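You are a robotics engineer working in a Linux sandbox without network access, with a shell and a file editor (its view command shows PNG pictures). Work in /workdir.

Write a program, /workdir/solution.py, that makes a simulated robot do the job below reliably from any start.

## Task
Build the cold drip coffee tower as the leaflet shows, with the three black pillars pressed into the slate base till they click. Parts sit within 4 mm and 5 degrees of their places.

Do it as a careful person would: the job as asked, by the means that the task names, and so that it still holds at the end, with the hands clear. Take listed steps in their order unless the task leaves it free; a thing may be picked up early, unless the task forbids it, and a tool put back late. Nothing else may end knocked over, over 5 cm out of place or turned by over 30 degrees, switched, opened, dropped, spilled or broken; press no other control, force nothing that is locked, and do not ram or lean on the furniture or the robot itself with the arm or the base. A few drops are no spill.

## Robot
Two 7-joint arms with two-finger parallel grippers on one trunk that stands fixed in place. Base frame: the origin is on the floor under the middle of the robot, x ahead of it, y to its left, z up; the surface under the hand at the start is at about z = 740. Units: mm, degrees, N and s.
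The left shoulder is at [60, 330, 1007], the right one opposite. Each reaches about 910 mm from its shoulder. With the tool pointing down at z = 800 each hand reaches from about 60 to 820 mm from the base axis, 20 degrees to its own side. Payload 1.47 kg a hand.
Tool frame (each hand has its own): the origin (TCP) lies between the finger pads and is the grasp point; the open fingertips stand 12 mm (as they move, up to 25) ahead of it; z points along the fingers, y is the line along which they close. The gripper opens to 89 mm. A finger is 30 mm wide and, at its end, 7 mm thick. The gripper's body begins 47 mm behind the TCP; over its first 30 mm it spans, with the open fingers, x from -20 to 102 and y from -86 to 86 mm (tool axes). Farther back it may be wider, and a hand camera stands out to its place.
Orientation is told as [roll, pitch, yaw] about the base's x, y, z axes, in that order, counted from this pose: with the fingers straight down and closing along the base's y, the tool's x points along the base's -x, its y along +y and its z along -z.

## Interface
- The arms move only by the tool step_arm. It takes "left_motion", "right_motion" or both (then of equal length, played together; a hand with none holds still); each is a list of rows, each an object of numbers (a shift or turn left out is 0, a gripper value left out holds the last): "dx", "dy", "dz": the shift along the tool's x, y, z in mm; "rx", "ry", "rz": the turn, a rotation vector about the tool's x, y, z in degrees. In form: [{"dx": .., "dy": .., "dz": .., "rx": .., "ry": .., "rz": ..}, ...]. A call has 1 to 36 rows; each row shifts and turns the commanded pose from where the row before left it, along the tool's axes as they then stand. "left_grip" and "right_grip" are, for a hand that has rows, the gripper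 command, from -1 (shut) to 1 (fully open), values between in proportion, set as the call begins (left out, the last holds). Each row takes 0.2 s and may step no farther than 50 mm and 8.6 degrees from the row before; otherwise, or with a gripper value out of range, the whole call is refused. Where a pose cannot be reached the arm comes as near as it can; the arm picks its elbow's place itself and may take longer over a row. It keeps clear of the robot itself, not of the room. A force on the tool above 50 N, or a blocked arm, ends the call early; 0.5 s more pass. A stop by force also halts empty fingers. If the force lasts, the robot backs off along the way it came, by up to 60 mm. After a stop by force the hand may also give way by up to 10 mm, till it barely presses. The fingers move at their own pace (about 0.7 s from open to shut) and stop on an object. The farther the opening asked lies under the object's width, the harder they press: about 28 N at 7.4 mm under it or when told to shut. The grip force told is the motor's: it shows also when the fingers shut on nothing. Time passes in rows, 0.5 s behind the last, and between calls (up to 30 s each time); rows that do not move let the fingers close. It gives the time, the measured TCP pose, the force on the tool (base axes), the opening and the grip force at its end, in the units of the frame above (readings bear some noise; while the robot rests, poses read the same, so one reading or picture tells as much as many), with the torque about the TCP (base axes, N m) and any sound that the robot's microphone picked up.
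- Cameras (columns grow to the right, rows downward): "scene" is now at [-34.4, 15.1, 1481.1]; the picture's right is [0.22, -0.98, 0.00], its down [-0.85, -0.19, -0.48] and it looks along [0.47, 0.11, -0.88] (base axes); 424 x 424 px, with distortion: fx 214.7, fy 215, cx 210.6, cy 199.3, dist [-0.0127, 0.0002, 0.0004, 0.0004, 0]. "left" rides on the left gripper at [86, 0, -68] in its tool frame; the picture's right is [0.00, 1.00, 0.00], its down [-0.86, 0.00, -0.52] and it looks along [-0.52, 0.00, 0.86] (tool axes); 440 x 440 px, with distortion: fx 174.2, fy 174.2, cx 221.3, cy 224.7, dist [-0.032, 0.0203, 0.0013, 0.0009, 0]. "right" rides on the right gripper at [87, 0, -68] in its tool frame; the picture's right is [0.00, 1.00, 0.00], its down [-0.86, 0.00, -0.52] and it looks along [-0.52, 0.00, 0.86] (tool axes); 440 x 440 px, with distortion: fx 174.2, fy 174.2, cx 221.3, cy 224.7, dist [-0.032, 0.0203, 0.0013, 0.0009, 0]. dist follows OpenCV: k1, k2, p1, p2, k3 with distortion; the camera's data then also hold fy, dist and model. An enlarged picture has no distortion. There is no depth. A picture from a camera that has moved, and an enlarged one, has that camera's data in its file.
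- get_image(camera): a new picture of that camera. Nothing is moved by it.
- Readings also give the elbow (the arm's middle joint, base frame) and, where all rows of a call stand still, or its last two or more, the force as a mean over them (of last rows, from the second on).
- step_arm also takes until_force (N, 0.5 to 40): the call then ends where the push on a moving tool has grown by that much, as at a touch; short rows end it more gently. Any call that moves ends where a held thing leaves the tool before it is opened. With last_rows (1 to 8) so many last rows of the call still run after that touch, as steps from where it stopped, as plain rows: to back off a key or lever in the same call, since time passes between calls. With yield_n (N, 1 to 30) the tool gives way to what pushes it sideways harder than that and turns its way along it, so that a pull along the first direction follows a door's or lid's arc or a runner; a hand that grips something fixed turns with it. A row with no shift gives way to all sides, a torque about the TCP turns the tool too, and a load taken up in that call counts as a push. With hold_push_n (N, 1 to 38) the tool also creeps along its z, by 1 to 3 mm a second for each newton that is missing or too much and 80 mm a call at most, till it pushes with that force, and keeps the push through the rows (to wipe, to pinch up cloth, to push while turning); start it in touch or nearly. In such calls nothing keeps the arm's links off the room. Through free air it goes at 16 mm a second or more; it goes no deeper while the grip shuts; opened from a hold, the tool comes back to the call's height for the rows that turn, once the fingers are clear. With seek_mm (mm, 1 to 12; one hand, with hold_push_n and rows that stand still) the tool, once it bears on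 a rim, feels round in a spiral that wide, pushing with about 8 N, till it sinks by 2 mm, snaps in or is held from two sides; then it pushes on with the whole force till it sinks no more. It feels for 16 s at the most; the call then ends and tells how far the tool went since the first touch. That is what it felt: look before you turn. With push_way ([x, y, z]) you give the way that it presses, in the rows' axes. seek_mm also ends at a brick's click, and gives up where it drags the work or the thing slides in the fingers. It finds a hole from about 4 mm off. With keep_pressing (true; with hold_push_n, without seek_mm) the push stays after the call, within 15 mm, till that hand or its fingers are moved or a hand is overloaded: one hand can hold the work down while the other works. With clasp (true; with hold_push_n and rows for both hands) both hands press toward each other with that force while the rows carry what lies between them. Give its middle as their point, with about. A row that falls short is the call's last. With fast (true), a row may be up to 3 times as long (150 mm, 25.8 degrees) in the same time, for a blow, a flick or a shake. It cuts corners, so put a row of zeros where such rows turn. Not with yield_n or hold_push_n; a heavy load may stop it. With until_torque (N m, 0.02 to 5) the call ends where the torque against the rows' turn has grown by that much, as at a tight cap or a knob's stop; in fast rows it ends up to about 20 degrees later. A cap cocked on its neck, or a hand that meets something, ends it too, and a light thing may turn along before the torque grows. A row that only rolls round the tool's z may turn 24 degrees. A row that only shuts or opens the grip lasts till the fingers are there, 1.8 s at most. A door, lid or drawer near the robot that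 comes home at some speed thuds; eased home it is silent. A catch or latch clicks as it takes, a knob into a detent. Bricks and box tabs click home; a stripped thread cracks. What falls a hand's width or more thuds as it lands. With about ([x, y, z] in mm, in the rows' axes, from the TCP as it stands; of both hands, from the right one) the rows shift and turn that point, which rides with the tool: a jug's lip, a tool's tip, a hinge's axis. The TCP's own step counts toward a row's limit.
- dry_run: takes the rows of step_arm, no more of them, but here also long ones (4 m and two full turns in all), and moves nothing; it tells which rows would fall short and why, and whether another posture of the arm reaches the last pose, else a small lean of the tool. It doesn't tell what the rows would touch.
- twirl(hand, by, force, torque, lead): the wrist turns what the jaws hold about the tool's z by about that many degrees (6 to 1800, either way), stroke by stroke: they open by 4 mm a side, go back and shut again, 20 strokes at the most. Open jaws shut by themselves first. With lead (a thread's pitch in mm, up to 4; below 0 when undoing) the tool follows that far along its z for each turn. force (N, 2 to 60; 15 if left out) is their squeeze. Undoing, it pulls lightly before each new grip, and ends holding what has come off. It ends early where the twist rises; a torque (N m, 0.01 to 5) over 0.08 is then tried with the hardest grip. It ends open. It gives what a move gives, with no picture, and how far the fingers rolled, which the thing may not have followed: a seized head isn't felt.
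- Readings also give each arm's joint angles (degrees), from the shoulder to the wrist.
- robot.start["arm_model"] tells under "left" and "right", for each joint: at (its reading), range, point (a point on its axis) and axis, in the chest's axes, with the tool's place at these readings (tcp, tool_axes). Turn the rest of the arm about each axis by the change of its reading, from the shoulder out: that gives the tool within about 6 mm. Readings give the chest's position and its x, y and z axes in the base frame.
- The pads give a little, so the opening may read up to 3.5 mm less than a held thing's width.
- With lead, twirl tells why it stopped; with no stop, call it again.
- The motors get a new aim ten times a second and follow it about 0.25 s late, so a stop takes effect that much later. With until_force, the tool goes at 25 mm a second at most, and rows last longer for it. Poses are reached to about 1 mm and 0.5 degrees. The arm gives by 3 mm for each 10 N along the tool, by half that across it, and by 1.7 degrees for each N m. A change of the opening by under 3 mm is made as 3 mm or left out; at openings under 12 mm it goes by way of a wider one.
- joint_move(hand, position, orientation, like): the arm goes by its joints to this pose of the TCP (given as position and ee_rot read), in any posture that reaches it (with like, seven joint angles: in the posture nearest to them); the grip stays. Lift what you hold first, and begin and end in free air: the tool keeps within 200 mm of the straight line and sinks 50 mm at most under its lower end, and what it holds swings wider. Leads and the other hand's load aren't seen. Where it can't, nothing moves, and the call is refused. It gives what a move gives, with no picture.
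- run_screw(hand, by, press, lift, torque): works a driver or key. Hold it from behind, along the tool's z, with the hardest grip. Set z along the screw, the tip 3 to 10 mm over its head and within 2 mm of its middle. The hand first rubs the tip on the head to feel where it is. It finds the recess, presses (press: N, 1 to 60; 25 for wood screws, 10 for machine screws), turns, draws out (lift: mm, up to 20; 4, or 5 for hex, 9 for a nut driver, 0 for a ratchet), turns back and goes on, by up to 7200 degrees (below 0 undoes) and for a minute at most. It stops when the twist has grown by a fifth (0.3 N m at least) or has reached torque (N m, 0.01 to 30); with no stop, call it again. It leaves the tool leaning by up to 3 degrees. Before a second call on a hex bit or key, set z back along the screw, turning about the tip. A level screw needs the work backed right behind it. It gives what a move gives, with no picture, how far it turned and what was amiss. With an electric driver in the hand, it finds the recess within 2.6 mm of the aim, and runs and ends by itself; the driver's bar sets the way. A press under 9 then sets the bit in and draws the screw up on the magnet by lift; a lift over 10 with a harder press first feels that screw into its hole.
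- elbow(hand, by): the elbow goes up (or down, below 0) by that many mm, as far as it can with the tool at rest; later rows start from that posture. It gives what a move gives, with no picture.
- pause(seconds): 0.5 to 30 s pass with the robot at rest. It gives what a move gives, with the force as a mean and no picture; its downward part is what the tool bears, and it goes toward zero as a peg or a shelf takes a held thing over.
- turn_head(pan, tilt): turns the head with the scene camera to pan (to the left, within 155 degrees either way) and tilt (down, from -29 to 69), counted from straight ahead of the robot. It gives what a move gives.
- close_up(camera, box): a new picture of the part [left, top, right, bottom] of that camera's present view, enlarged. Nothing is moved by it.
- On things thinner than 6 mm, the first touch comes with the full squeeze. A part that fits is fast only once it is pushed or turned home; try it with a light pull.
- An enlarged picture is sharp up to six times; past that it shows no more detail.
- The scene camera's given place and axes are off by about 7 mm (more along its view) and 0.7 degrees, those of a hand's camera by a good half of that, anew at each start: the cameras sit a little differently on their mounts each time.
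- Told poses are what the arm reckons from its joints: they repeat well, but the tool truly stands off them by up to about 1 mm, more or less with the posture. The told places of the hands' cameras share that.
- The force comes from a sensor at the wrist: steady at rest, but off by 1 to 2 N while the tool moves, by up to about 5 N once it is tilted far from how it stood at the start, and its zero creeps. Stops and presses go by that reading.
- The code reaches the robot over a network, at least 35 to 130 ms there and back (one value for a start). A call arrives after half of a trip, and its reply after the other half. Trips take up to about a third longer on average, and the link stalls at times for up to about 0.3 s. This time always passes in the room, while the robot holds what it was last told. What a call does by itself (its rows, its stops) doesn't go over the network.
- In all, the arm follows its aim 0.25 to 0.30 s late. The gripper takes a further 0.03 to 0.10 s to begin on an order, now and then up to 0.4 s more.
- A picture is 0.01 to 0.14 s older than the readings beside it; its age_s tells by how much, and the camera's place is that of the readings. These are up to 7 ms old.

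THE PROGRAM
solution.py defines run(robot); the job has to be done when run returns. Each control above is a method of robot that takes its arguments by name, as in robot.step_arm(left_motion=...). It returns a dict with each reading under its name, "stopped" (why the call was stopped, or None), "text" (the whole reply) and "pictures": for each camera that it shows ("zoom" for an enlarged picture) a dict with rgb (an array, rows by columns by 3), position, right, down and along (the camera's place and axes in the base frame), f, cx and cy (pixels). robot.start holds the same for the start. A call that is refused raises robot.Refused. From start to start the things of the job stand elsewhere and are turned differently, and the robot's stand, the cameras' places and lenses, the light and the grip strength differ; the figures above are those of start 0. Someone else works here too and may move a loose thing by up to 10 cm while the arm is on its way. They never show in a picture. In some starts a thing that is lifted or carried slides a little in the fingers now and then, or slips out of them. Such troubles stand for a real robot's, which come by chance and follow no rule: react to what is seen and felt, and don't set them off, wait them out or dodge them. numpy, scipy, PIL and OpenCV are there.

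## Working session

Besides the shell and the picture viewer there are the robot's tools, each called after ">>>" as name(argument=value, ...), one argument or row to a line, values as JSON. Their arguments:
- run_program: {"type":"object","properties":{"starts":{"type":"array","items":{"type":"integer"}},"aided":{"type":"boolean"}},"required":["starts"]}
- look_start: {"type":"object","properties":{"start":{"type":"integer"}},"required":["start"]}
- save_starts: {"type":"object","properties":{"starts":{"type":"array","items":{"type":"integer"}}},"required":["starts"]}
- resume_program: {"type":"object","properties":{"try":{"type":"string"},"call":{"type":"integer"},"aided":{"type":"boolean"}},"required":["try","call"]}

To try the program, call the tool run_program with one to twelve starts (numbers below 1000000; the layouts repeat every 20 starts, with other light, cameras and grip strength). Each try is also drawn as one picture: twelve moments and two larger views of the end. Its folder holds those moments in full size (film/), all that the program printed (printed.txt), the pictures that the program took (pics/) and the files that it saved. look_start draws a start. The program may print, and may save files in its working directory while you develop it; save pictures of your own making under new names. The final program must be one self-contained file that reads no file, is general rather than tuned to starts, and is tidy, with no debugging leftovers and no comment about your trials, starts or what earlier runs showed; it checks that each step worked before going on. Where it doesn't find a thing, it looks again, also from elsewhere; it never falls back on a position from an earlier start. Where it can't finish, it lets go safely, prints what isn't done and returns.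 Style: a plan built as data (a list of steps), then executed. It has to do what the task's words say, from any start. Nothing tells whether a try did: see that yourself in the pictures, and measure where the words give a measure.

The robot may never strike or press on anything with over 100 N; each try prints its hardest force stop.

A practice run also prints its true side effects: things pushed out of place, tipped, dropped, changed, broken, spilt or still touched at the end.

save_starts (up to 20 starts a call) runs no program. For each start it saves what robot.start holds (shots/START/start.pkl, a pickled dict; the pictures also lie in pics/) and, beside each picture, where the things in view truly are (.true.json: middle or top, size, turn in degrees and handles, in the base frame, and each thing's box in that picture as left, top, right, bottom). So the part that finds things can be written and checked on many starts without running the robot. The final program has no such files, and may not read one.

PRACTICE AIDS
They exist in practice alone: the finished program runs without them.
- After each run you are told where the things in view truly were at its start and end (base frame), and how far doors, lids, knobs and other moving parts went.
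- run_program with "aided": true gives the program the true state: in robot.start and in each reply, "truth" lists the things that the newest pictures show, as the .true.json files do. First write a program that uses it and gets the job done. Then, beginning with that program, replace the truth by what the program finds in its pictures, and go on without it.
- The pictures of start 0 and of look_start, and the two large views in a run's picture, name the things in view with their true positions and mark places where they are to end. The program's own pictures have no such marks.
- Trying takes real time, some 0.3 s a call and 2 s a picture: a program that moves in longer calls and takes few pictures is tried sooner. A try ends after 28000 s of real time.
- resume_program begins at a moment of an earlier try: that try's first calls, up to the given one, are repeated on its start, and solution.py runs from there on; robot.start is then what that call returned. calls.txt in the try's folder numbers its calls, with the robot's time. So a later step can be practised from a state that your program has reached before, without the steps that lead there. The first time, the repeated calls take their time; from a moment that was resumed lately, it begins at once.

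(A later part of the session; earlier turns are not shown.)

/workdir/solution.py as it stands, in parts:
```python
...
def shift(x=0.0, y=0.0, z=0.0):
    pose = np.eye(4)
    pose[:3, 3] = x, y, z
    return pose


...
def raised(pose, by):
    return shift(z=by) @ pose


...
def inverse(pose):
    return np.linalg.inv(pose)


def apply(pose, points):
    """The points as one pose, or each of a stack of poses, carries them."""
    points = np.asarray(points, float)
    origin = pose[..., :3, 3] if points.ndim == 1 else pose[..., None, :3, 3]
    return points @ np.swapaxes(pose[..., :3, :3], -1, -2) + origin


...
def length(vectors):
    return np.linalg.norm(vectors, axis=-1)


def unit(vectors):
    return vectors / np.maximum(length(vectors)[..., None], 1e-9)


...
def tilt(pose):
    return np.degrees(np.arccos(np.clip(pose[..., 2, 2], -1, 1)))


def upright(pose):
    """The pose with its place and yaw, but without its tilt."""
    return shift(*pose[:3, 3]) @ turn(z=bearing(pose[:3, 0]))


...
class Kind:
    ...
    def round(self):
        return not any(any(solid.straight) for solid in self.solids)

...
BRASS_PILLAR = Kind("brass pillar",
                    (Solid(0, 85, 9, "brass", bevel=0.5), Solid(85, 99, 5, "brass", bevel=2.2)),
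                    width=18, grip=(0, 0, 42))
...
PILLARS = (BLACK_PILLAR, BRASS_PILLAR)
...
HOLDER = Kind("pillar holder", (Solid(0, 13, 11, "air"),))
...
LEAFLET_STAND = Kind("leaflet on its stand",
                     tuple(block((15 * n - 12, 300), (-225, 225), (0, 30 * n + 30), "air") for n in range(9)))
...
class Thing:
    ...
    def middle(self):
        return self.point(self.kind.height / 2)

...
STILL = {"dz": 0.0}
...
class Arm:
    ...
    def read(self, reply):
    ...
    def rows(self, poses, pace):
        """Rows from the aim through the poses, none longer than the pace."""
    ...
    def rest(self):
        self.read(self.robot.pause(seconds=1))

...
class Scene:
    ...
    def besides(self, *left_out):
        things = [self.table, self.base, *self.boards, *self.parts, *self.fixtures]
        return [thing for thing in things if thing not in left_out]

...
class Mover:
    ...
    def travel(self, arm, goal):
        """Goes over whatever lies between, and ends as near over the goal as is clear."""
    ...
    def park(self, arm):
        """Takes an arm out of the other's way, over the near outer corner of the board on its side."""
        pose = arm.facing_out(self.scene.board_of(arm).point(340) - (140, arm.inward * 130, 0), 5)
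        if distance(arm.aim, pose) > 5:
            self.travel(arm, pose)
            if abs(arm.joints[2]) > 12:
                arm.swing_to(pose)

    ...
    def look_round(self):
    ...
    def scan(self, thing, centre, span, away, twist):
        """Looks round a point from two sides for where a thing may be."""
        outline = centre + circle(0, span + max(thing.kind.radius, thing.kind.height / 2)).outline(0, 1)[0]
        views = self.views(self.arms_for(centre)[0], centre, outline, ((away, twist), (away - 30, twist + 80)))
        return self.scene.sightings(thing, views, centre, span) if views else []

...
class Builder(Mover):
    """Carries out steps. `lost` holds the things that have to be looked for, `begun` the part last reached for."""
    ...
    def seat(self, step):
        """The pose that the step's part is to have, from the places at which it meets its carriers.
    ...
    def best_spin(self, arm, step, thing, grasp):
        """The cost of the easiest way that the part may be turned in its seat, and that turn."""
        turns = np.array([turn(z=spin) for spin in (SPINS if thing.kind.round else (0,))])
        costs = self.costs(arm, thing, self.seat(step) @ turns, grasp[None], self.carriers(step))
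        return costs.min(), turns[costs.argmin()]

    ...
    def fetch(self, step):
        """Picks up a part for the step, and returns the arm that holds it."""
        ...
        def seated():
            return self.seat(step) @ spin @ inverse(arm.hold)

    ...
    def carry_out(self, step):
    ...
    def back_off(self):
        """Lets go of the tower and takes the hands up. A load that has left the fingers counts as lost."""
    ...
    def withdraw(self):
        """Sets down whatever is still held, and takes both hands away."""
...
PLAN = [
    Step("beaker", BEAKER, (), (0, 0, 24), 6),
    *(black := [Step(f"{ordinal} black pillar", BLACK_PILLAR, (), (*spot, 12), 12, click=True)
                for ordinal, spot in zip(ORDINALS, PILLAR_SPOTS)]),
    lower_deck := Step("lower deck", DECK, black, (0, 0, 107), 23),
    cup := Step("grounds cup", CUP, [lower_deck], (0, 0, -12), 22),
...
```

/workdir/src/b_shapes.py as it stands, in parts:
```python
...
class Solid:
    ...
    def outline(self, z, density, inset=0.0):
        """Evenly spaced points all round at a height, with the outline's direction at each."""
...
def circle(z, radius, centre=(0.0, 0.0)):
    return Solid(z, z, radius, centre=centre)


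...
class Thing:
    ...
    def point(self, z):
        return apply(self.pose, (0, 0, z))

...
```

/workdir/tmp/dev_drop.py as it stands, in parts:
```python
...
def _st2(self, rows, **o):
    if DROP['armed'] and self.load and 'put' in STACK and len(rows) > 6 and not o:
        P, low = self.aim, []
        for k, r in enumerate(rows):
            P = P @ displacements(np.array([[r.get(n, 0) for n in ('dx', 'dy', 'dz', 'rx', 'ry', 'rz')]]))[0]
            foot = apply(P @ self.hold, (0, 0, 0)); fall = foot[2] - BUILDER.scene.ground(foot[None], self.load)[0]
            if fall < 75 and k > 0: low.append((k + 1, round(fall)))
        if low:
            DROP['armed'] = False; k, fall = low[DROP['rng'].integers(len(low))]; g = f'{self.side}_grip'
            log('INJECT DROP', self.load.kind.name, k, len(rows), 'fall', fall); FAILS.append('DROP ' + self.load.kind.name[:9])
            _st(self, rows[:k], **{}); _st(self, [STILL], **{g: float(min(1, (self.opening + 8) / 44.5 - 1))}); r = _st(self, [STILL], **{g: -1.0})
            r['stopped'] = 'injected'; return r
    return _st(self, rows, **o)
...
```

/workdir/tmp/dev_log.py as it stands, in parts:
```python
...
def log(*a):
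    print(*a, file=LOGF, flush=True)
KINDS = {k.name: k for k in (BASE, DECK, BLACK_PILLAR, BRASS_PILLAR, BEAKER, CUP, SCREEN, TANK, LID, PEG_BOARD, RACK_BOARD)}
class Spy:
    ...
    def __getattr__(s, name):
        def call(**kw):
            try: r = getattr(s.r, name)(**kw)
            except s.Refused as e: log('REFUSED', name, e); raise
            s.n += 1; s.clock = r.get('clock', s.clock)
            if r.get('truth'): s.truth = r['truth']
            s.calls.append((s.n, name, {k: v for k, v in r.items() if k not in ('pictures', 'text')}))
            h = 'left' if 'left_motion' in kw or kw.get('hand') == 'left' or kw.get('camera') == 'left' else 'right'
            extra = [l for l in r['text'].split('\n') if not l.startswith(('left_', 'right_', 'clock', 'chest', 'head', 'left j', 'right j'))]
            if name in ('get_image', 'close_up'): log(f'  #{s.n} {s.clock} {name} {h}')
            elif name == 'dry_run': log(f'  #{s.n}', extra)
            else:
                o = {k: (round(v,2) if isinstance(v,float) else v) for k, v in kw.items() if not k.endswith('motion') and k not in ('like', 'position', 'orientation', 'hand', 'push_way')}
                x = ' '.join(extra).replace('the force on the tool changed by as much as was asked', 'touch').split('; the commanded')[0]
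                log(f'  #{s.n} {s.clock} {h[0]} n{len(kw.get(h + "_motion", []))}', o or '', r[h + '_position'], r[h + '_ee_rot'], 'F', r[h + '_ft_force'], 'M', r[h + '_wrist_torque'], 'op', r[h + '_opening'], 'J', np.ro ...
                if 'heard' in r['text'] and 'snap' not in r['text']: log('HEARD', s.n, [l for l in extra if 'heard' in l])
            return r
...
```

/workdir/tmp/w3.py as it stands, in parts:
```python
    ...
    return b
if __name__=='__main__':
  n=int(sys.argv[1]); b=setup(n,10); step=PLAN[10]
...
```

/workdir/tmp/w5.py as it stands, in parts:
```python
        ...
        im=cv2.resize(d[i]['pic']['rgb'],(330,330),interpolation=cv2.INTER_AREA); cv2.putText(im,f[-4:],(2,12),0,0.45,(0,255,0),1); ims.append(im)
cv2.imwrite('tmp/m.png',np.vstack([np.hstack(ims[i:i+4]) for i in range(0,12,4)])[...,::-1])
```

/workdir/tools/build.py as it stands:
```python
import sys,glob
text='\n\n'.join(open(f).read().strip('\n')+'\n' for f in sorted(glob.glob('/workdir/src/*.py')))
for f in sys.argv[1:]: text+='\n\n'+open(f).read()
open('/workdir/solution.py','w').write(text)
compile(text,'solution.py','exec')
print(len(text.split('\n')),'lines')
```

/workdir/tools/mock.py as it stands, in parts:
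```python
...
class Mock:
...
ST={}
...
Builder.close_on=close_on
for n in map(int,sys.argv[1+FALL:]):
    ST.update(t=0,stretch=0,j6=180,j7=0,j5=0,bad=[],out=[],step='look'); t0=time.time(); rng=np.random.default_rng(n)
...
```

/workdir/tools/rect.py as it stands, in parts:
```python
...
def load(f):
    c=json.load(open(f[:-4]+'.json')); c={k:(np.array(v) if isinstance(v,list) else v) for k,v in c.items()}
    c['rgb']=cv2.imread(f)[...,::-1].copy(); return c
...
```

```bash
cd /workdir && cat > tmp/dev_rest.py <<'E'
# ---- dev: where do dropped pillars come to rest?
def _run(robot):
    b = Builder(robot); b.look_round(); S = b.scene
    rng = np.random.default_rng(int(robot.start['pictures']['left']['rgb'].astype(int).sum())); out = []
    for step in brass + black:
        ghosts = []
        if step in brass:
            for s in (*black, lower_deck, cup):
                b.tower[s] = Thing(s.kind, b.seat(s)); ghosts.append(b.tower[s])
        S.parts += ghosts
        try:
            b.begun = None; arm = b.fetch(step); thing = arm.load
            spin = b.best_spin(arm, step, thing, inverse(arm.hold))[1]; seated = b.seat(step) @ spin @ inverse(arm.hold)
            real = arm.step; state = {}
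            def cut(rows, **o):
                if len(rows) > 6 and not state:
                    k = int(rng.integers(1, len(rows) - 1)); g = f'{arm.side}_grip'; real(rows[:k]); state['from'] = thing.pose
                    for op in (22, 30): real([STILL], **{g: op / 44.5 - 1})
                    r = real([STILL], **{g: -1.0}); r['stopped'] = 'injected'; return r
                return real(rows, **o)
            arm.step = cut
            try: b.travel(arm, shift(*-50 * unit(seated[:3, 0] * (1, 1, 0))) @ raised(seated, step.depth + 30))
            finally: del arm.step
        except Failure as e: log('F', e)
        for g in ghosts: S.parts.remove(g)
        b.tower.clear()
        if not any(a.load for a in b.arms) or 'from' not in state: b.back_off(); b.lost.clear(); continue
        arm.load = None; arm.aim = arm.pose; S.parts.remove(thing); b.park(arm); robot.pause(seconds=5)
        T = [t for c in ('scene', 'left', 'right') for t in robot.get_image(camera=c)['truth'] if t['name'] == thing.kind.name]
        T = [t for t in T if t['centre'][2] > 700 and all(length(t['centre'] - p.middle) > 12 for p in S.parts if p.kind is thing.kind)
             and all(length(np.array(t['centre']) - o['centre']) > 12 for o in out if o.get('centre'))]
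        rec = dict(kind=thing.kind.name, start=state['from'])
        if T:
            rec.update(T[0]); thing.pose = shift(*T[0]['centre']) @ shift(z=-thing.kind.height / 2)
            for m in b.scan(thing, np.array(T[0]['centre'], float), 12, 240, -30)[:1]: rec.update(pose=m.pose, share=m.share); thing.pose = m.pose
            S.fixtures.append(thing)
        rec['world'] = [(t.kind.name, t.pose) for t in S.besides(thing)[1:]]; out.append(rec); pickle.dump(out, open('rest.pkl', 'wb'))
        log('REST', thing.kind.name, state['from'][:3, 3].round(), rec.get('centre'), rec.get('tilt'), rec.get('share'), thing.middle.round())
    b.withdraw()
E
python3 tools/build.py tmp/dev_log.py tmp/dev_rest.py; python3 -c "import ast;ast.parse(open('solution.py').read())"
```

```text
1693 lines
```

>>> run_program(
  starts=[1100,1101,1103,1106,1109,1113,1114,1118],
  aided=true,
)

```text
start 1100: the program ran to its end; ended at 515 s after 176 calls; force stops 0; side effects: tower low0 is still touched; picture: runs/022_start1100/film.png
truly, at the start (base frame, mm): slate base middle [494.0, 193.0, 755.0], turned 179.0 degrees; brass pillar middle [411.0, -10.0, 797.0], turned -90.0 degrees; brass pillar middle [521.0, -10.0, 797.0], turned -90.0 degrees; brass pillar middle [631.0, -10.0, 797.0], turned -90.0 degrees; walnut deck middle [439.0, 465.0, 765.0], turned -90.0 degrees; walnut deck middle [603.0, 465.0, 765.0], turned -90.0 degrees; glass beaker middle [657.0, -69.0, 782.0], turned -94.0 degrees; grounds cup middle [533.0, -189.0, 797.0], turned -90.0 degrees; drip screen middle [495.0, -115.0, 761.0], turned 71.0 degrees; water tank middle [400.0, -211.0, 796.0], turned 150.0 degrees; tank lid middle [400.0, -74.0, 763.0], turned -11.0 degrees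; black pillar middle [411.0, 330.0, 815.0], turned -90.0 degrees; black pillar middle [521.0, 330.0, 815.0], turned -90.0 degrees; black pillar middle [631.0, 330.0, 815.0], turned -90.0 degrees; bamboo peg board middle [521.0, -105.0, 763.0], turned -90.0 degrees; bamboo rack board middle [521.0, 425.0, 751.0], turned -90.0 degrees
truly, at the end (base frame, mm): slate base middle [494.0, 193.0, 755.0], turned 179.0 degrees; brass pillar middle [405.0, 37.0, 789.0], turned -94.0 degrees; brass pillar middle [559.0, 135.0, 773.0], turned -134.0 degrees; brass pillar middle [584.0, 30.0, 789.0], turned -34.0 degrees; walnut deck middle [439.0, 465.0, 765.0], turned -90.0 degrees; walnut deck middle [603.0, 465.0, 765.0], turned -90.0 degrees; glass beaker middle [657.0, -69.0, 782.0], turned -94.0 degrees; grounds cup middle [533.0, -189.0, 797.0], turned -90.0 degrees; drip screen middle [495.0, -115.0, 761.0], turned 71.0 degrees; water tank middle [400.0, -211.0, 796.0], turned 150.0 degrees; tank lid middle [400.0, -74.0, 763.0], turned -11.0 degrees; black pillar middle [388.0, 561.0, 1011.0], turned -53.0 degrees; black pillar middle [430.0, 527.0, 779.0], turned 91.0 degrees; black pillar middle [339.0, 481.0, 762.0], turned 103.0 degrees; bamboo peg board middle [521.0, -105.0, 763.0], turned -90.0 degrees; bamboo rack board middle [521.0, 425.0, 751.0], turned -90.0 degrees
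calls 176 clock 514.8 cpu 239 pics 38 failures []

start 1101: the program ran to its end; ended at 502 s after 172 calls; force stops 0; side effects: tower low2 is still touched; picture: runs/022_start1101/film.png
truly, at the start (base frame, mm): slate base middle [588.0, 164.0, 755.0], turned 115.0 degrees; brass pillar middle [461.0, -10.0, 797.0], turned -90.0 degrees; brass pillar middle [571.0, -10.0, 797.0], turned -90.0 degrees; brass pillar middle [681.0, -10.0, 797.0], turned -90.0 degrees; walnut deck middle [489.0, 465.0, 765.0], turned -90.0 degrees; walnut deck middle [653.0, 465.0, 765.0], turned -90.0 degrees; glass beaker middle [648.0, -72.0, 782.0], turned -56.0 degrees; grounds cup middle [583.0, -189.0, 797.0], turned -90.0 degrees; drip screen middle [404.0, -115.0, 759.0], turned 63.0 degrees; water tank middle [679.0, -189.0, 800.0], turned -90.0 degrees; tank lid middle [440.0, -208.0, 763.0], turned 62.0 degrees; black pillar middle [461.0, 330.0, 815.0], turned -90.0 degrees; black pillar middle [571.0, 330.0, 815.0], turned -90.0 degrees; black pillar middle [681.0, 330.0, 815.0], turned -90.0 degrees; bamboo peg board middle [571.0, -105.0, 763.0], turned -90.0 degrees; bamboo rack board middle [571.0, 425.0, 751.0], turned -90.0 degrees
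truly, at the end (base frame, mm): slate base middle [588.0, 164.0, 755.0], turned 115.0 degrees; brass pillar middle [526.0, 3.0, 757.0], turned -152.0 degrees; brass pillar middle [676.0, 41.0, 754.0], turned -41.0 degrees; brass pillar middle [657.0, 68.0, 763.0], turned 3.0 degrees; walnut deck middle [489.0, 465.0, 765.0], turned -90.0 degrees; walnut deck middle [653.0, 465.0, 765.0], turned -90.0 degrees; glass beaker middle [648.0, -72.0, 782.0], turned -56.0 degrees; grounds cup middle [583.0, -189.0, 797.0], turned -90.0 degrees; drip screen middle [404.0, -115.0, 759.0], turned 63.0 degrees; water tank middle [679.0, -189.0, 800.0], turned -90.0 degrees; tank lid middle [440.0, -208.0, 763.0], turned 62.0 degrees; black pillar middle [461.0, 330.0, 815.0], turned -90.0 degrees; black pillar middle [402.0, 490.0, 767.0], turned -16.0 degrees; black pillar middle [435.0, 558.0, 1010.0], turned 94.0 degrees; bamboo peg board middle [571.0, -105.0, 763.0], turned -90.0 degrees; bamboo rack board middle [571.0, 425.0, 751.0], turned -90.0 degrees
calls 172 clock 501.8 cpu 220 pics 36 failures ['black pillar has slid in the fingers']

start 1103: the program ran to its end; ended at 496 s after 166 calls; force stops 0; side effects: tower low0 is still touched; picture: runs/022_start1103/film.png
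truly, at the start (base frame, mm): slate base middle [600.0, 50.0, 755.0], turned 74.0 degrees; brass pillar middle [491.0, -107.0, 797.0], turned -89.0 degrees; brass pillar middle [601.0, -106.0, 797.0], turned -89.0 degrees; brass pillar middle [711.0, -105.0, 797.0], turned -89.0 degrees; walnut deck middle [496.0, 354.0, 765.0], turned -85.0 degrees; walnut deck middle [660.0, 369.0, 765.0], turned -85.0 degrees; glass beaker middle [716.0, -168.0, 782.0], turned 101.0 degrees; grounds cup middle [614.0, -285.0, 797.0], turned -89.0 degrees; drip screen middle [610.0, -205.0, 761.0], turned -111.0 degrees; water tank middle [710.0, -284.0, 800.0], turned -89.0 degrees; tank lid middle [460.0, -213.0, 763.0], turned -108.0 degrees; black pillar middle [480.0, 217.0, 815.0], turned -85.0 degrees; black pillar middle [590.0, 227.0, 815.0], turned -85.0 degrees; black pillar middle [700.0, 237.0, 815.0], turned -85.0 degrees; bamboo rack board middle [582.0, 322.0, 751.0], turned -85.0 degrees; bamboo peg board middle [601.0, -201.0, 763.0], turned -89.0 degrees
truly, at the end (base frame, mm): slate base middle [600.0, 50.0, 755.0], turned 74.0 degrees; brass pillar middle [501.0, 16.0, 789.0], turned -163.0 degrees; brass pillar middle [533.0, -71.0, 756.0], turned -51.0 degrees; brass pillar middle [711.0, -105.0, 797.0], turned -89.0 degrees; walnut deck middle [496.0, 354.0, 765.0], turned -85.0 degrees; walnut deck middle [660.0, 369.0, 765.0], turned -85.0 degrees; glass beaker middle [716.0, -168.0, 782.0], turned 101.0 degrees; grounds cup middle [614.0, -285.0, 797.0], turned -89.0 degrees; drip screen middle [610.0, -205.0, 761.0], turned -111.0 degrees; water tank middle [710.0, -284.0, 800.0], turned -89.0 degrees; tank lid middle [460.0, -213.0, 763.0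], turned -108.0 degrees; black pillar middle [450.0, 454.0, 1007.0], turned 11.0 degrees; black pillar middle [608.0, 147.0, 805.0], turned -102.0 degrees; black pillar middle [589.0, 169.0, 749.0], turned 94.0 degrees; bamboo peg board middle [601.0, -201.0, 763.0], turned -89.0 degrees; bamboo rack board middle [582.0, 322.0, 751.0], turned -85.0 degrees
calls 166 clock 495.6 cpu 238 pics 36 failures ['brass pillar has slid in the fingers']

start 1106: the program ran to its end; ended at 511 s after 180 calls; force stops 0; side effects: tower low1 on the floor; tower low2 is still touched; picture: runs/022_start1106/film.png
truly, at the start (base frame, mm): slate base middle [595.0, 127.0, 755.0], turned -172.0 degrees; brass pillar middle [511.0, -60.0, 797.0], turned -90.0 degrees; brass pillar middle [621.0, -60.0, 797.0], turned -90.0 degrees; brass pillar middle [731.0, -60.0, 797.0], turned -90.0 degrees; walnut deck middle [538.0, 416.0, 765.0], turned -88.0 degrees; walnut deck middle [702.0, 422.0, 765.0], turned -88.0 degrees; glass beaker middle [721.0, -140.0, 782.0], turned -90.0 degrees; grounds cup middle [633.0, -239.0, 797.0], turned -90.0 degrees; drip screen middle [467.0, -260.0, 761.0], turned -16.0 degrees; water tank middle [729.0, -239.0, 800.0], turned -90.0 degrees; tank lid middle [452.0, -148.0, 762.0], turned 18.0 degrees; black pillar middle [516.0, 280.0, 815.0], turned -88.0 degrees; black pillar middle [626.0, 284.0, 815.0], turned -88.0 degrees; black pillar middle [736.0, 289.0, 815.0], turned -88.0 degrees; bamboo peg board middle [621.0, -155.0, 763.0], turned -90.0 degrees; bamboo rack board middle [622.0, 379.0, 751.0], turned -88.0 degrees
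truly, at the end (base frame, mm): slate base middle [595.0, 127.0, 755.0], turned -172.0 degrees; brass pillar middle [495.0, 47.0, 789.0], turned -38.0 degrees; brass pillar middle [620.0, -44.0, 797.0], turned -98.0 degrees; brass pillar middle [704.0, -41.0, 797.0], turned -107.0 degrees; walnut deck middle [538.0, 416.0, 765.0], turned -88.0 degrees; walnut deck middle [702.0, 422.0, 765.0], turned -88.0 degrees; glass beaker middle [721.0, -140.0, 782.0], turned -90.0 degrees; grounds cup middle [633.0, -239.0, 797.0], turned -90.0 degrees; drip screen middle [467.0, -260.0, 761.0], turned -16.0 degrees; water tank middle [729.0, -239.0, 800.0], turned -90.0 degrees; tank lid middle [451.0, -148.0, 762.0], turned 18.0 degrees; black pillar middle [506.0, 244.0, 805.0], turned -127.0 degrees; black pillar middle [249.0, -49.0, 9.0], turned -130.0 degrees; black pillar middle [482.0, 507.0, 998.0], turned -25.0 degrees; bamboo peg board middle [621.0, -155.0, 763.0], turned -90.0 degrees; bamboo rack board middle [622.0, 379.0, 751.0], turned -88.0 degrees
calls 180 clock 510.7 cpu 240 pics 38 failures []

start 1109: the program ran to its end; ended at 484 s after 169 calls; force stops 0; side effects: tower high0 on the floor; picture: runs/022_start1109/film.png
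truly, at the start (base frame, mm): slate base middle [433.0, 57.0, 755.0], turned 37.0 degrees; brass pillar middle [417.0, -109.0, 797.0], turned -91.0 degrees; brass pillar middle [527.0, -112.0, 797.0], turned -91.0 degrees; brass pillar middle [637.0, -115.0, 797.0], turned -91.0 degrees; walnut deck middle [435.0, 355.0, 765.0], turned -85.0 degrees; walnut deck middle [598.0, 368.0, 765.0], turned -85.0 degrees; glass beaker middle [673.0, -198.0, 782.0], turned 178.0 degrees; grounds cup middle [535.0, -291.0, 797.0], turned -91.0 degrees; drip screen middle [488.0, -217.0, 761.0], turned -56.0 degrees; water tank middle [631.0, -294.0, 800.0], turned -91.0 degrees; tank lid middle [450.0, -301.0, 763.0], turned 115.0 degrees; black pillar middle [418.0, 218.0, 815.0], turned -85.0 degrees; black pillar middle [528.0, 227.0, 815.0], turned -85.0 degrees; black pillar middle [637.0, 236.0, 815.0], turned -85.0 degrees; bamboo rack board middle [520.0, 322.0, 751.0], turned -85.0 degrees; bamboo peg board middle [525.0, -207.0, 763.0], turned -91.0 degrees
truly, at the end (base frame, mm): slate base middle [433.0, 57.0, 755.0], turned 37.0 degrees; brass pillar middle [564.0, -22.0, 749.0], turned 171.0 degrees; brass pillar middle [595.0, -104.0, 797.0], turned -71.0 degrees; walnut deck middle [435.0, 355.0, 765.0], turned -85.0 degrees; walnut deck middle [598.0, 368.0, 765.0], turned -85.0 degrees; glass beaker middle [673.0, -198.0, 782.0], turned 178.0 degrees; grounds cup middle [535.0, -291.0, 797.0], turned -91.0 degrees; drip screen middle [488.0, -217.0, 761.0], turned -56.0 degrees; water tank middle [631.0, -294.0, 800.0], turned -91.0 degrees; tank lid middle [450.0, -301.0, 763.0], turned 115.0 degrees; black pillar middle [417.0, 218.0, 815.0],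 turned -86.0 degrees; black pillar middle [394.0, 53.0, 777.0], turned -64.0 degrees; black pillar middle [542.0, 150.0, 805.0], turned -79.0 degrees; bamboo peg board middle [525.0, -207.0, 763.0], turned -91.0 degrees; bamboo rack board middle [520.0, 322.0, 751.0], turned -85.0 degrees
calls 169 clock 483.7 cpu 214 pics 36 failures []

start 1113: the program ran to its end; ended at 471 s after 167 calls; force stops 0; side effects: tower low0 on the floor; picture: runs/022_start1113/film.png
truly, at the start (base frame, mm): slate base middle [514.0, 215.0, 755.0], turned -99.0 degrees; brass pillar middle [461.0, 40.0, 797.0], turned -90.0 degrees; brass pillar middle [571.0, 40.0, 797.0], turned -90.0 degrees; brass pillar middle [681.0, 40.0, 797.0], turned -90.0 degrees; walnut deck middle [490.0, 507.0, 765.0], turned -86.0 degrees; walnut deck middle [654.0, 517.0, 765.0], turned -86.0 degrees; glass beaker middle [671.0, -40.0, 782.0], turned -90.0 degrees; grounds cup middle [583.0, -139.0, 797.0], turned -90.0 degrees; drip screen middle [557.0, -32.0, 761.0], turned -80.0 degrees; water tank middle [679.0, -139.0, 800.0], turned -90.0 degrees; tank lid middle [436.0, -23.0, 763.0], turned 12.0 degrees; black pillar middle [471.0, 370.0, 815.0], turned -86.0 degrees; black pillar middle [581.0, 377.0, 815.0], turned -86.0 degrees; black pillar middle [691.0, 384.0, 815.0], turned -86.0 degrees; bamboo peg board middle [571.0, -55.0, 763.0], turned -90.0 degrees; bamboo rack board middle [575.0, 472.0, 751.0], turned -86.0 degrees
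truly, at the end (base frame, mm): slate base middle [514.0, 215.0, 755.0], turned -99.0 degrees; brass pillar middle [412.0, 95.0, 749.0], turned -42.0 degrees; brass pillar middle [532.0, 65.0, 797.0], turned -120.0 degrees; brass pillar middle [633.0, 176.0, 749.0], turned 136.0 degrees; walnut deck middle [490.0, 506.0, 765.0], turned -86.0 degrees; walnut deck middle [654.0, 517.0, 765.0], turned -86.0 degrees; glass beaker middle [671.0, -40.0, 782.0], turned -90.0 degrees; grounds cup middle [583.0, -139.0, 797.0], turned -90.0 degrees; drip screen middle [557.0, -32.0, 761.0], turned -80.0 degrees; water tank middle [679.0, -139.0, 800.0], turned -90.0 degrees; tank lid middle [436.0, -23.0, 763.0], turned 13.0 degrees; black pillar middle [496.0, 318.0, 749.0], turned -90.0 degrees; black pillar middle [587.0, 345.0, 756.0], turned -131.0 degrees; bamboo rack board middle [575.0, 472.0, 751.0], turned -86.0 degrees; drip tower leaflet middle [944.0, 270.0, 873.0], turned -89.0 degrees; bamboo peg board middle [571.0, -55.0, 763.0], turned -90.0 degrees
                                                             ~~~~~~^^^^^
  File "solution.py", line 1082, in park
    self.travel(arm, pose)
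    ~~~~~~~~~~~^^^^^^^^^^^
  File "solution.py", line 1074, in travel
    arm.go(*way[1:], pace=22 if arm.load else 30)
    ~~~~~~^^^^^^^^^^^^^^^^^^^^^^^^^^^^^^^^^^^^^^^
  File "solution.py", line 574, in go
    raise Failure(f"the {self.side} arm did not get through ({stopped or 'it fell short'})")
<run_path>.Failure: the left arm did not get through (stopped in row 3 (left hand): the held thing left the tool; the commanded pose is now the measured one)

calls 167 clock 470.8 cpu 221 pics 36 failures []

start 1114: the program ran to its end; ended at 517 s after 178 calls; force stops 0; side effects: none; picture: runs/022_start1114/film.png
truly, at the start (base frame, mm): slate base middle [435.0, 55.0, 755.0], turned 122.0 degrees; brass pillar middle [411.0, -110.0, 797.0], turned -90.0 degrees; brass pillar middle [521.0, -110.0, 797.0], turned -90.0 degrees; brass pillar middle [631.0, -110.0, 797.0], turned -90.0 degrees; walnut deck middle [435.0, 352.0, 765.0], turned -86.0 degrees; walnut deck middle [598.0, 365.0, 765.0], turned -86.0 degrees; glass beaker middle [670.0, -186.0, 782.0], turned 177.0 degrees; grounds cup middle [533.0, -289.0, 797.0], turned -90.0 degrees; drip screen middle [543.0, -217.0, 761.0], turned 107.0 degrees; water tank middle [629.0, -289.0, 800.0], turned -90.0 degrees; tank lid middle [378.0, -309.0, 763.0], turned 82.0 degrees; black pillar middle [417.0, 216.0, 815.0], turned -86.0 degrees; black pillar middle [527.0, 224.0, 815.0], turned -86.0 degrees; black pillar middle [637.0, 233.0, 815.0], turned -86.0 degrees; bamboo rack board middle [520.0, 319.0, 751.0], turned -86.0 degrees; bamboo peg board middle [521.0, -205.0, 763.0], turned -90.0 degrees
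truly, at the end (base frame, mm): slate base middle [435.0, 55.0, 755.0], turned 122.0 degrees; brass pillar middle [404.0, -96.0, 797.0], turned -91.0 degrees; brass pillar middle [457.0, -52.0, 749.0], turned 108.0 degrees; brass pillar middle [493.0, 23.0, 813.0], turned -1.0 degrees; walnut deck middle [435.0, 352.0, 765.0], turned -86.0 degrees; walnut deck middle [598.0, 365.0, 765.0], turned -85.0 degrees; glass beaker middle [670.0, -186.0, 782.0], turned 177.0 degrees; grounds cup middle [533.0, -289.0, 797.0], turned -90.0 degrees; drip screen middle [543.0, -217.0, 761.0], turned 107.0 degrees; water tank middle [629.0, -289.0, 800.0], turned -90.0 degrees; tank lid middle [378.0, -309.0, 763.0], turned 82.0 degrees; black pillar middle [327.0, 163.0, 749.0], turned 103.0 degrees; black pillar middle [600.0, 230.0, 757.0], turned -27.0 degrees; black pillar middle [567.0, 120.0, 805.0], turned 31.0 degrees; bamboo peg board middle [521.0, -205.0, 763.0], turned -90.0 degrees; bamboo rack board middle [520.0, 319.0, 751.0], turned -86.0 degrees
calls 178 clock 516.8 cpu 241 pics 38 failures []

start 1118: the program ran to its end; ended at 500 s after 173 calls; force stops 0; side effects: tower low1 on the floor; tower low2 on the floor; tower low0 is still touched; tower high2 was dropped, not set down; tower high1 was dropped, not set down; tower high0 was dropped, not set down; picture: runs/022_start1118/film.png
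truly, at the start (base frame, mm): slate base middle [555.0, 199.0, 755.0], turned 7.0 degrees; brass pillar middle [411.0, -10.0, 797.0], turned -90.0 degrees; brass pillar middle [521.0, -10.0, 797.0], turned -90.0 degrees; brass pillar middle [631.0, -10.0, 797.0], turned -90.0 degrees; walnut deck middle [439.0, 465.0, 765.0], turned -90.0 degrees; walnut deck middle [603.0, 465.0, 765.0], turned -90.0 degrees; glass beaker middle [558.0, -111.0, 782.0], turned 168.0 degrees; grounds cup middle [533.0, -189.0, 797.0], turned -90.0 degrees; drip screen middle [382.0, -109.0, 761.0], turned -92.0 degrees; water tank middle [629.0, -189.0, 800.0], turned -90.0 degrees; tank lid middle [420.0, -212.0, 763.0], turned 12.0 degrees; black pillar middle [411.0, 330.0, 815.0], turned -90.0 degrees; black pillar middle [521.0, 330.0, 815.0], turned -90.0 degrees; black pillar middle [631.0, 330.0, 815.0], turned -90.0 degrees; bamboo peg board middle [521.0, -105.0, 763.0], turned -90.0 degrees; bamboo rack board middle [521.0, 425.0, 751.0], turned -90.0 degrees
truly, at the end (base frame, mm): slate base middle [555.0, 199.0, 755.0], turned 7.0 degrees; brass pillar middle [581.0, 202.0, 778.0], turned -88.0 degrees; brass pillar middle [600.0, 171.0, 773.0], turned 127.0 degrees; brass pillar middle [586.0, 85.0, 759.0], turned -38.0 degrees; walnut deck middle [439.0, 465.0, 765.0], turned -90.0 degrees; walnut deck middle [603.0, 465.0, 765.0], turned -90.0 degrees; glass beaker middle [558.0, -111.0, 782.0], turned 168.0 degrees; grounds cup middle [533.0, -189.0, 797.0], turned -90.0 degrees; drip screen middle [382.0, -109.0, 761.0], turned -92.0 degrees; water tank middle [629.0, -189.0, 800.0], turned -90.0 degrees; tank lid middle [420.0, -212.0, 763.0], turned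 12.0 degrees; black pillar middle [388.0, 560.0, 1042.0], turned -173.0 degrees; bamboo peg board middle [521.0, -105.0, 763.0], turned -90.0 degrees; bamboo rack board middle [521.0, 425.0, 751.0], turned -90.0 degrees
calls 173 clock 500.0 cpu 220 pics 36 failures []
```

```bash
cd /workdir && python3 tools/build.py && cmp solution.py tmp/solution_021.py && echo restored
cat > tmp/r0.py <<'E'
import sys; ARGS=sys.argv[1:]; sys.argv=['x','none']
exec(open('/workdir/tools/mock.py').read().split("for n in map(int")[0])
KINDS.update({k.name:k for k in (HOLDER,LEAFLET_STAND)})
def cases():
    for f in sorted(glob.glob('/workdir/runs/022_*/rest.pkl')):
        for i,r in enumerate(pickle.load(open(f,'rb'))):
            if 'pose' in r and r['centre'][2]<850: yield int(f.split('start')[1][:4]),i,r
def setup(num,r,stage=None):
    global n,R
    n=num%20; R=Mock(n); ST.update(t=0,stretch=0,j6=180,j7=0,j5=0,bad=[],out=[],step='look'); b=Builder(R); b.look_round(); S=b.scene
    S.fixtures+=[Thing(HOLDER,upright(p.pose)) for p in S.parts if p.kind in PILLARS]
    kind=KINDS[r['kind']]; step=(brass if kind is BRASS_PILLAR else black)[2]
    for s in PLAN[:PLAN.index(step)]:
        t=[p for p in S.parts if p.kind is s.kind and p not in b.tower.values()][0]; t.pose=b.seat(s); b.tower[s]=t
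    thing=[p for p in S.parts if p.kind is kind and p not in b.tower.values()][0]; thing.pose=r['pose']; b.begun=thing
    return b,step,thing
E
cat > tmp/r1.py <<'E'
exec(open('/workdir/tmp/r0.py').read())
for num,i,r in list(cases())[int(ARGS[0])::2]:
    b,step,thing=setup(num,r); t0=time.time()
    head=f"{num}.{i} {r['kind'][:5]} {thing.middle.round()} err {length(thing.middle-r['centre']):.0f} tilt {tilt(thing.pose):.0f}/{r['tilt']} share {r['share']:.2f} rel {apply(inverse(b.scene.base.pose),thing.middle)[:2].round()}"
    try: b.carry_out(step); res=' '.join(ST['out'])
    except Failure as e: res='FAIL '+str(e)[:30]
    print(head,res,ST['bad'][:1] or '',f'{time.time()-t0:.0f}s',flush=True)
E
(timeout 560 python3 tmp/r1.py 0 > tmp/k0.txt 2>&1 & timeout 560 python3 tmp/r1.py 1 > tmp/k1.txt 2>&1; wait); sort tmp/k0.txt tmp/k1.txt | cut -c1-200; grep -h REST runs/022*/log.txt | wc -l
```

```text
1548 lines
restored
1100.0 brass [559. 135. 772.] err 1 tilt 91/90 share 0.42 rel [-66.  64.] FAIL no hand can bring the brass pi  13s
1100.1 brass [406.  38. 792.] err 3 tilt 0/0 share 0.61 rel [ 85. 164.] pil:r12  4s
1100.2 brass [585.  30. 791.] err 2 tilt 0/0 share 0.56 rel [-93. 169.] pil:r12  6s
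1100.4 black [430. 527. 779.] err 2 tilt 89/90 share 0.43 rel [  70. -326.] pil:l90 pil:r0  4s
1100.5 black [338. 482. 763.] err 2 tilt 110/108 share 0.43 rel [ 161. -278.] pil:l120 pil:r0  4s
1101.0 brass [676.  41. 754.] err 1 tilt 98/98 share 0.51 rel [-148.  -21.] FAIL no hand can bring the brass pi  13s
1101.1 brass [528.   2. 757.] err 1 tilt 89/89 share 0.57 rel [-121.  131.] pil:r75 pil:l0  7s
1101.2 brass [657.  55. 754.] err 16 tilt 97/73 share 0.27 rel [-128.   -9.] FAIL no hand can bring the brass pi  12s
1101.4 black [401. 490. 768.] err 1 tilt 68/69 share 0.47 rel [375.  39.] pil:l75 pil:r12  5s
1103.0 brass [533. -72. 757.] err 1 tilt 82/82 share 0.51 rel [-136.   38.] FAIL no hand can bring the brass pi  10s
1103.1 brass [502.  16. 791.] err 2 tilt 0/0 share 0.62 rel [-60.  92.] pil:r22  5s
1103.2 black [607. 145. 806.] err 2 tilt 0/0 share 0.52 rel [93. 27.] pil:l0  4s
1103.3 black [588. 168. 749.] err 1 tilt 90/90 share 0.41 rel [110.  51.] pil:l90 pil:r0  6s
1106.0 brass [620. -44. 799.] err 2 tilt 0/0 share 0.63 rel [ -1. 181.] pil:r12  6s
1106.1 brass [495.  47. 790.] err 1 tilt 0/0 share 0.60 rel [111.  73.] pil:r22  5s
1106.2 brass [703. -42. 799.] err 2 tilt 0/0 share 0.59 rel [-84. 190.] pil:r12  4s
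1106.4 black [505. 244. 808.] err 3 tilt 0/0 share 0.64 rel [  73. -121.] pil:l0  3s
1109.0 brass [ 595. -103.  798.] err 1 tilt 0/0 share 0.64 rel [  33. -218.] pil:r0  4s
1109.1 brass [564. -21. 749.] err 1 tilt 89/90 share 0.49 rel [  58. -134.] pil:r90 pil:l0  10s
1109.3 black [543. 151. 806.] err 2 tilt 0/0 share 0.63 rel [144.  17.] pil:l0  3s
1109.4 black [394.  53. 776.] err 1 tilt 95/96 share 0.51 rel [-33.  28.] FAIL no hand can bring the black pi  9s
1113.0 brass [411.  95. 749.] err 1 tilt 90/90 share 0.58 rel [134. -75.] FAIL no hand can bring the brass pi  11s
1113.1 brass [531.  66. 798.] err 1 tilt 0/0 share 0.57 rel [145.  48.] pil:r22  5s
1113.2 brass [632. 176. 749.] err 1 tilt 93/90 share 0.52 rel [ 20. 130.] FAIL no hand can bring the brass pi  18s
1113.4 black [497. 328. 749.] err 1 tilt 89/90 share 0.48 rel [-109.  -27.] FAIL no hand can bring the black pi  10s
1114.0 brass [457. -52. 750.] err 1 tilt 91/90 share 0.50 rel [-102.   45.] FAIL no hand can bring the brass pi  14s
1114.1 brass [493.  24. 815.] err 2 tilt 0/0 share 0.58 rel [-57. -25.] FAIL no hand can bring the brass pi  5s
1114.2 brass [404. -96. 798.] err 1 tilt 0/0 share 0.61 rel [-111.  114.] pil:r0  5s
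1114.3 black [567. 122. 806.] err 2 tilt 0/0 share 0.65 rel [ -13. -140.] pil:l0  4s
1114.4 black [599. 231. 756.] err 2 tilt 89/90 share 0.56 rel [  62. -225.] pil:l90 pil:r0  7s
1114.5 black [326. 164. 748.] err 1 tilt 90/90 share 0.55 rel [150.  42.] pil:l105 pil:r0  6s
1118.0 brass [586.  86. 760.] err 1 tilt 78/77 share 0.51 rel [  16. -108.] pil:r75 pil:l0  10s
1118.1 brass [600. 171. 774.] err 1 tilt 90/90 share 0.46 rel [ 40. -25.] FAIL no hand can bring the brass pi  14s
1118.2 brass [581. 202. 779.] err 1 tilt 83/84 share 0.45 rel [26.  9.] FAIL no hand can bring the brass pi  13s
44
```

```bash
cd /workdir && cat > tmp/r2.py <<'E'
exec(open('/workdir/tmp/r0.py').read())
def top(b,thing,label,extra=()):
    im=np.full((440,440,3),235,np.uint8); c=thing.middle
    def px(p): return np.int32(np.c_[220-(p[:,1]-c[1])*1.0,220-(p[:,0]-c[0])*1.0])
    items=[(t,s) for t in b.scene.besides(thing)[1:]+[thing] for s in t.kind.solids]
    for t,s in sorted(items,key=lambda x:x[0].point(x[1].high)[2]+1000*(x[0] is thing)):
        P=apply(t.pose,np.vstack([s.outline(z,2)[0] for z in (s.low,s.high)])); h=cv2.convexHull(px(P))
        col=(0,0,255) if t is thing else dict(bamboo=(130,200,230),slate=(110,100,100),walnut=(60,80,140),black=(0,0,0),brass=(0,160,200)).get(s.colour,(200,200,180))
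        cv2.fillConvexPoly(im,h,col); cv2.polylines(im,[h],True,(60,60,60))
    cv2.circle(im,tuple(px(thing.point(0)[None])[0].tolist()),4,(0,255,0),-1)
    for P in extra:
        for p in px(P): cv2.circle(im,tuple(p.tolist()),1,(255,0,0),-1)
    cv2.putText(im,label,(3,16),0,.55,(0,0,0),1); return im
if __name__=='__main__' and ARGS:
    ims=[]
    for num,i,r in cases():
        if f'{num}.{i}' in ARGS:
            b,step,thing=setup(num,r); ims.append(top(b,thing,f'{num}.{i} tilt {tilt(thing.pose):.0f}'))
    while len(ims)%4: ims.append(ims[0]*0)
    cv2.imwrite('tmp/m.png',np.vstack([np.hstack(ims[i:i+4]) for i in range(0,len(ims),4)]))
E
python3 tmp/r2.py 1100.0 1101.0 1101.2 1103.0 1113.0 1113.2 1113.4 1114.0
```

```text
(no output)
```

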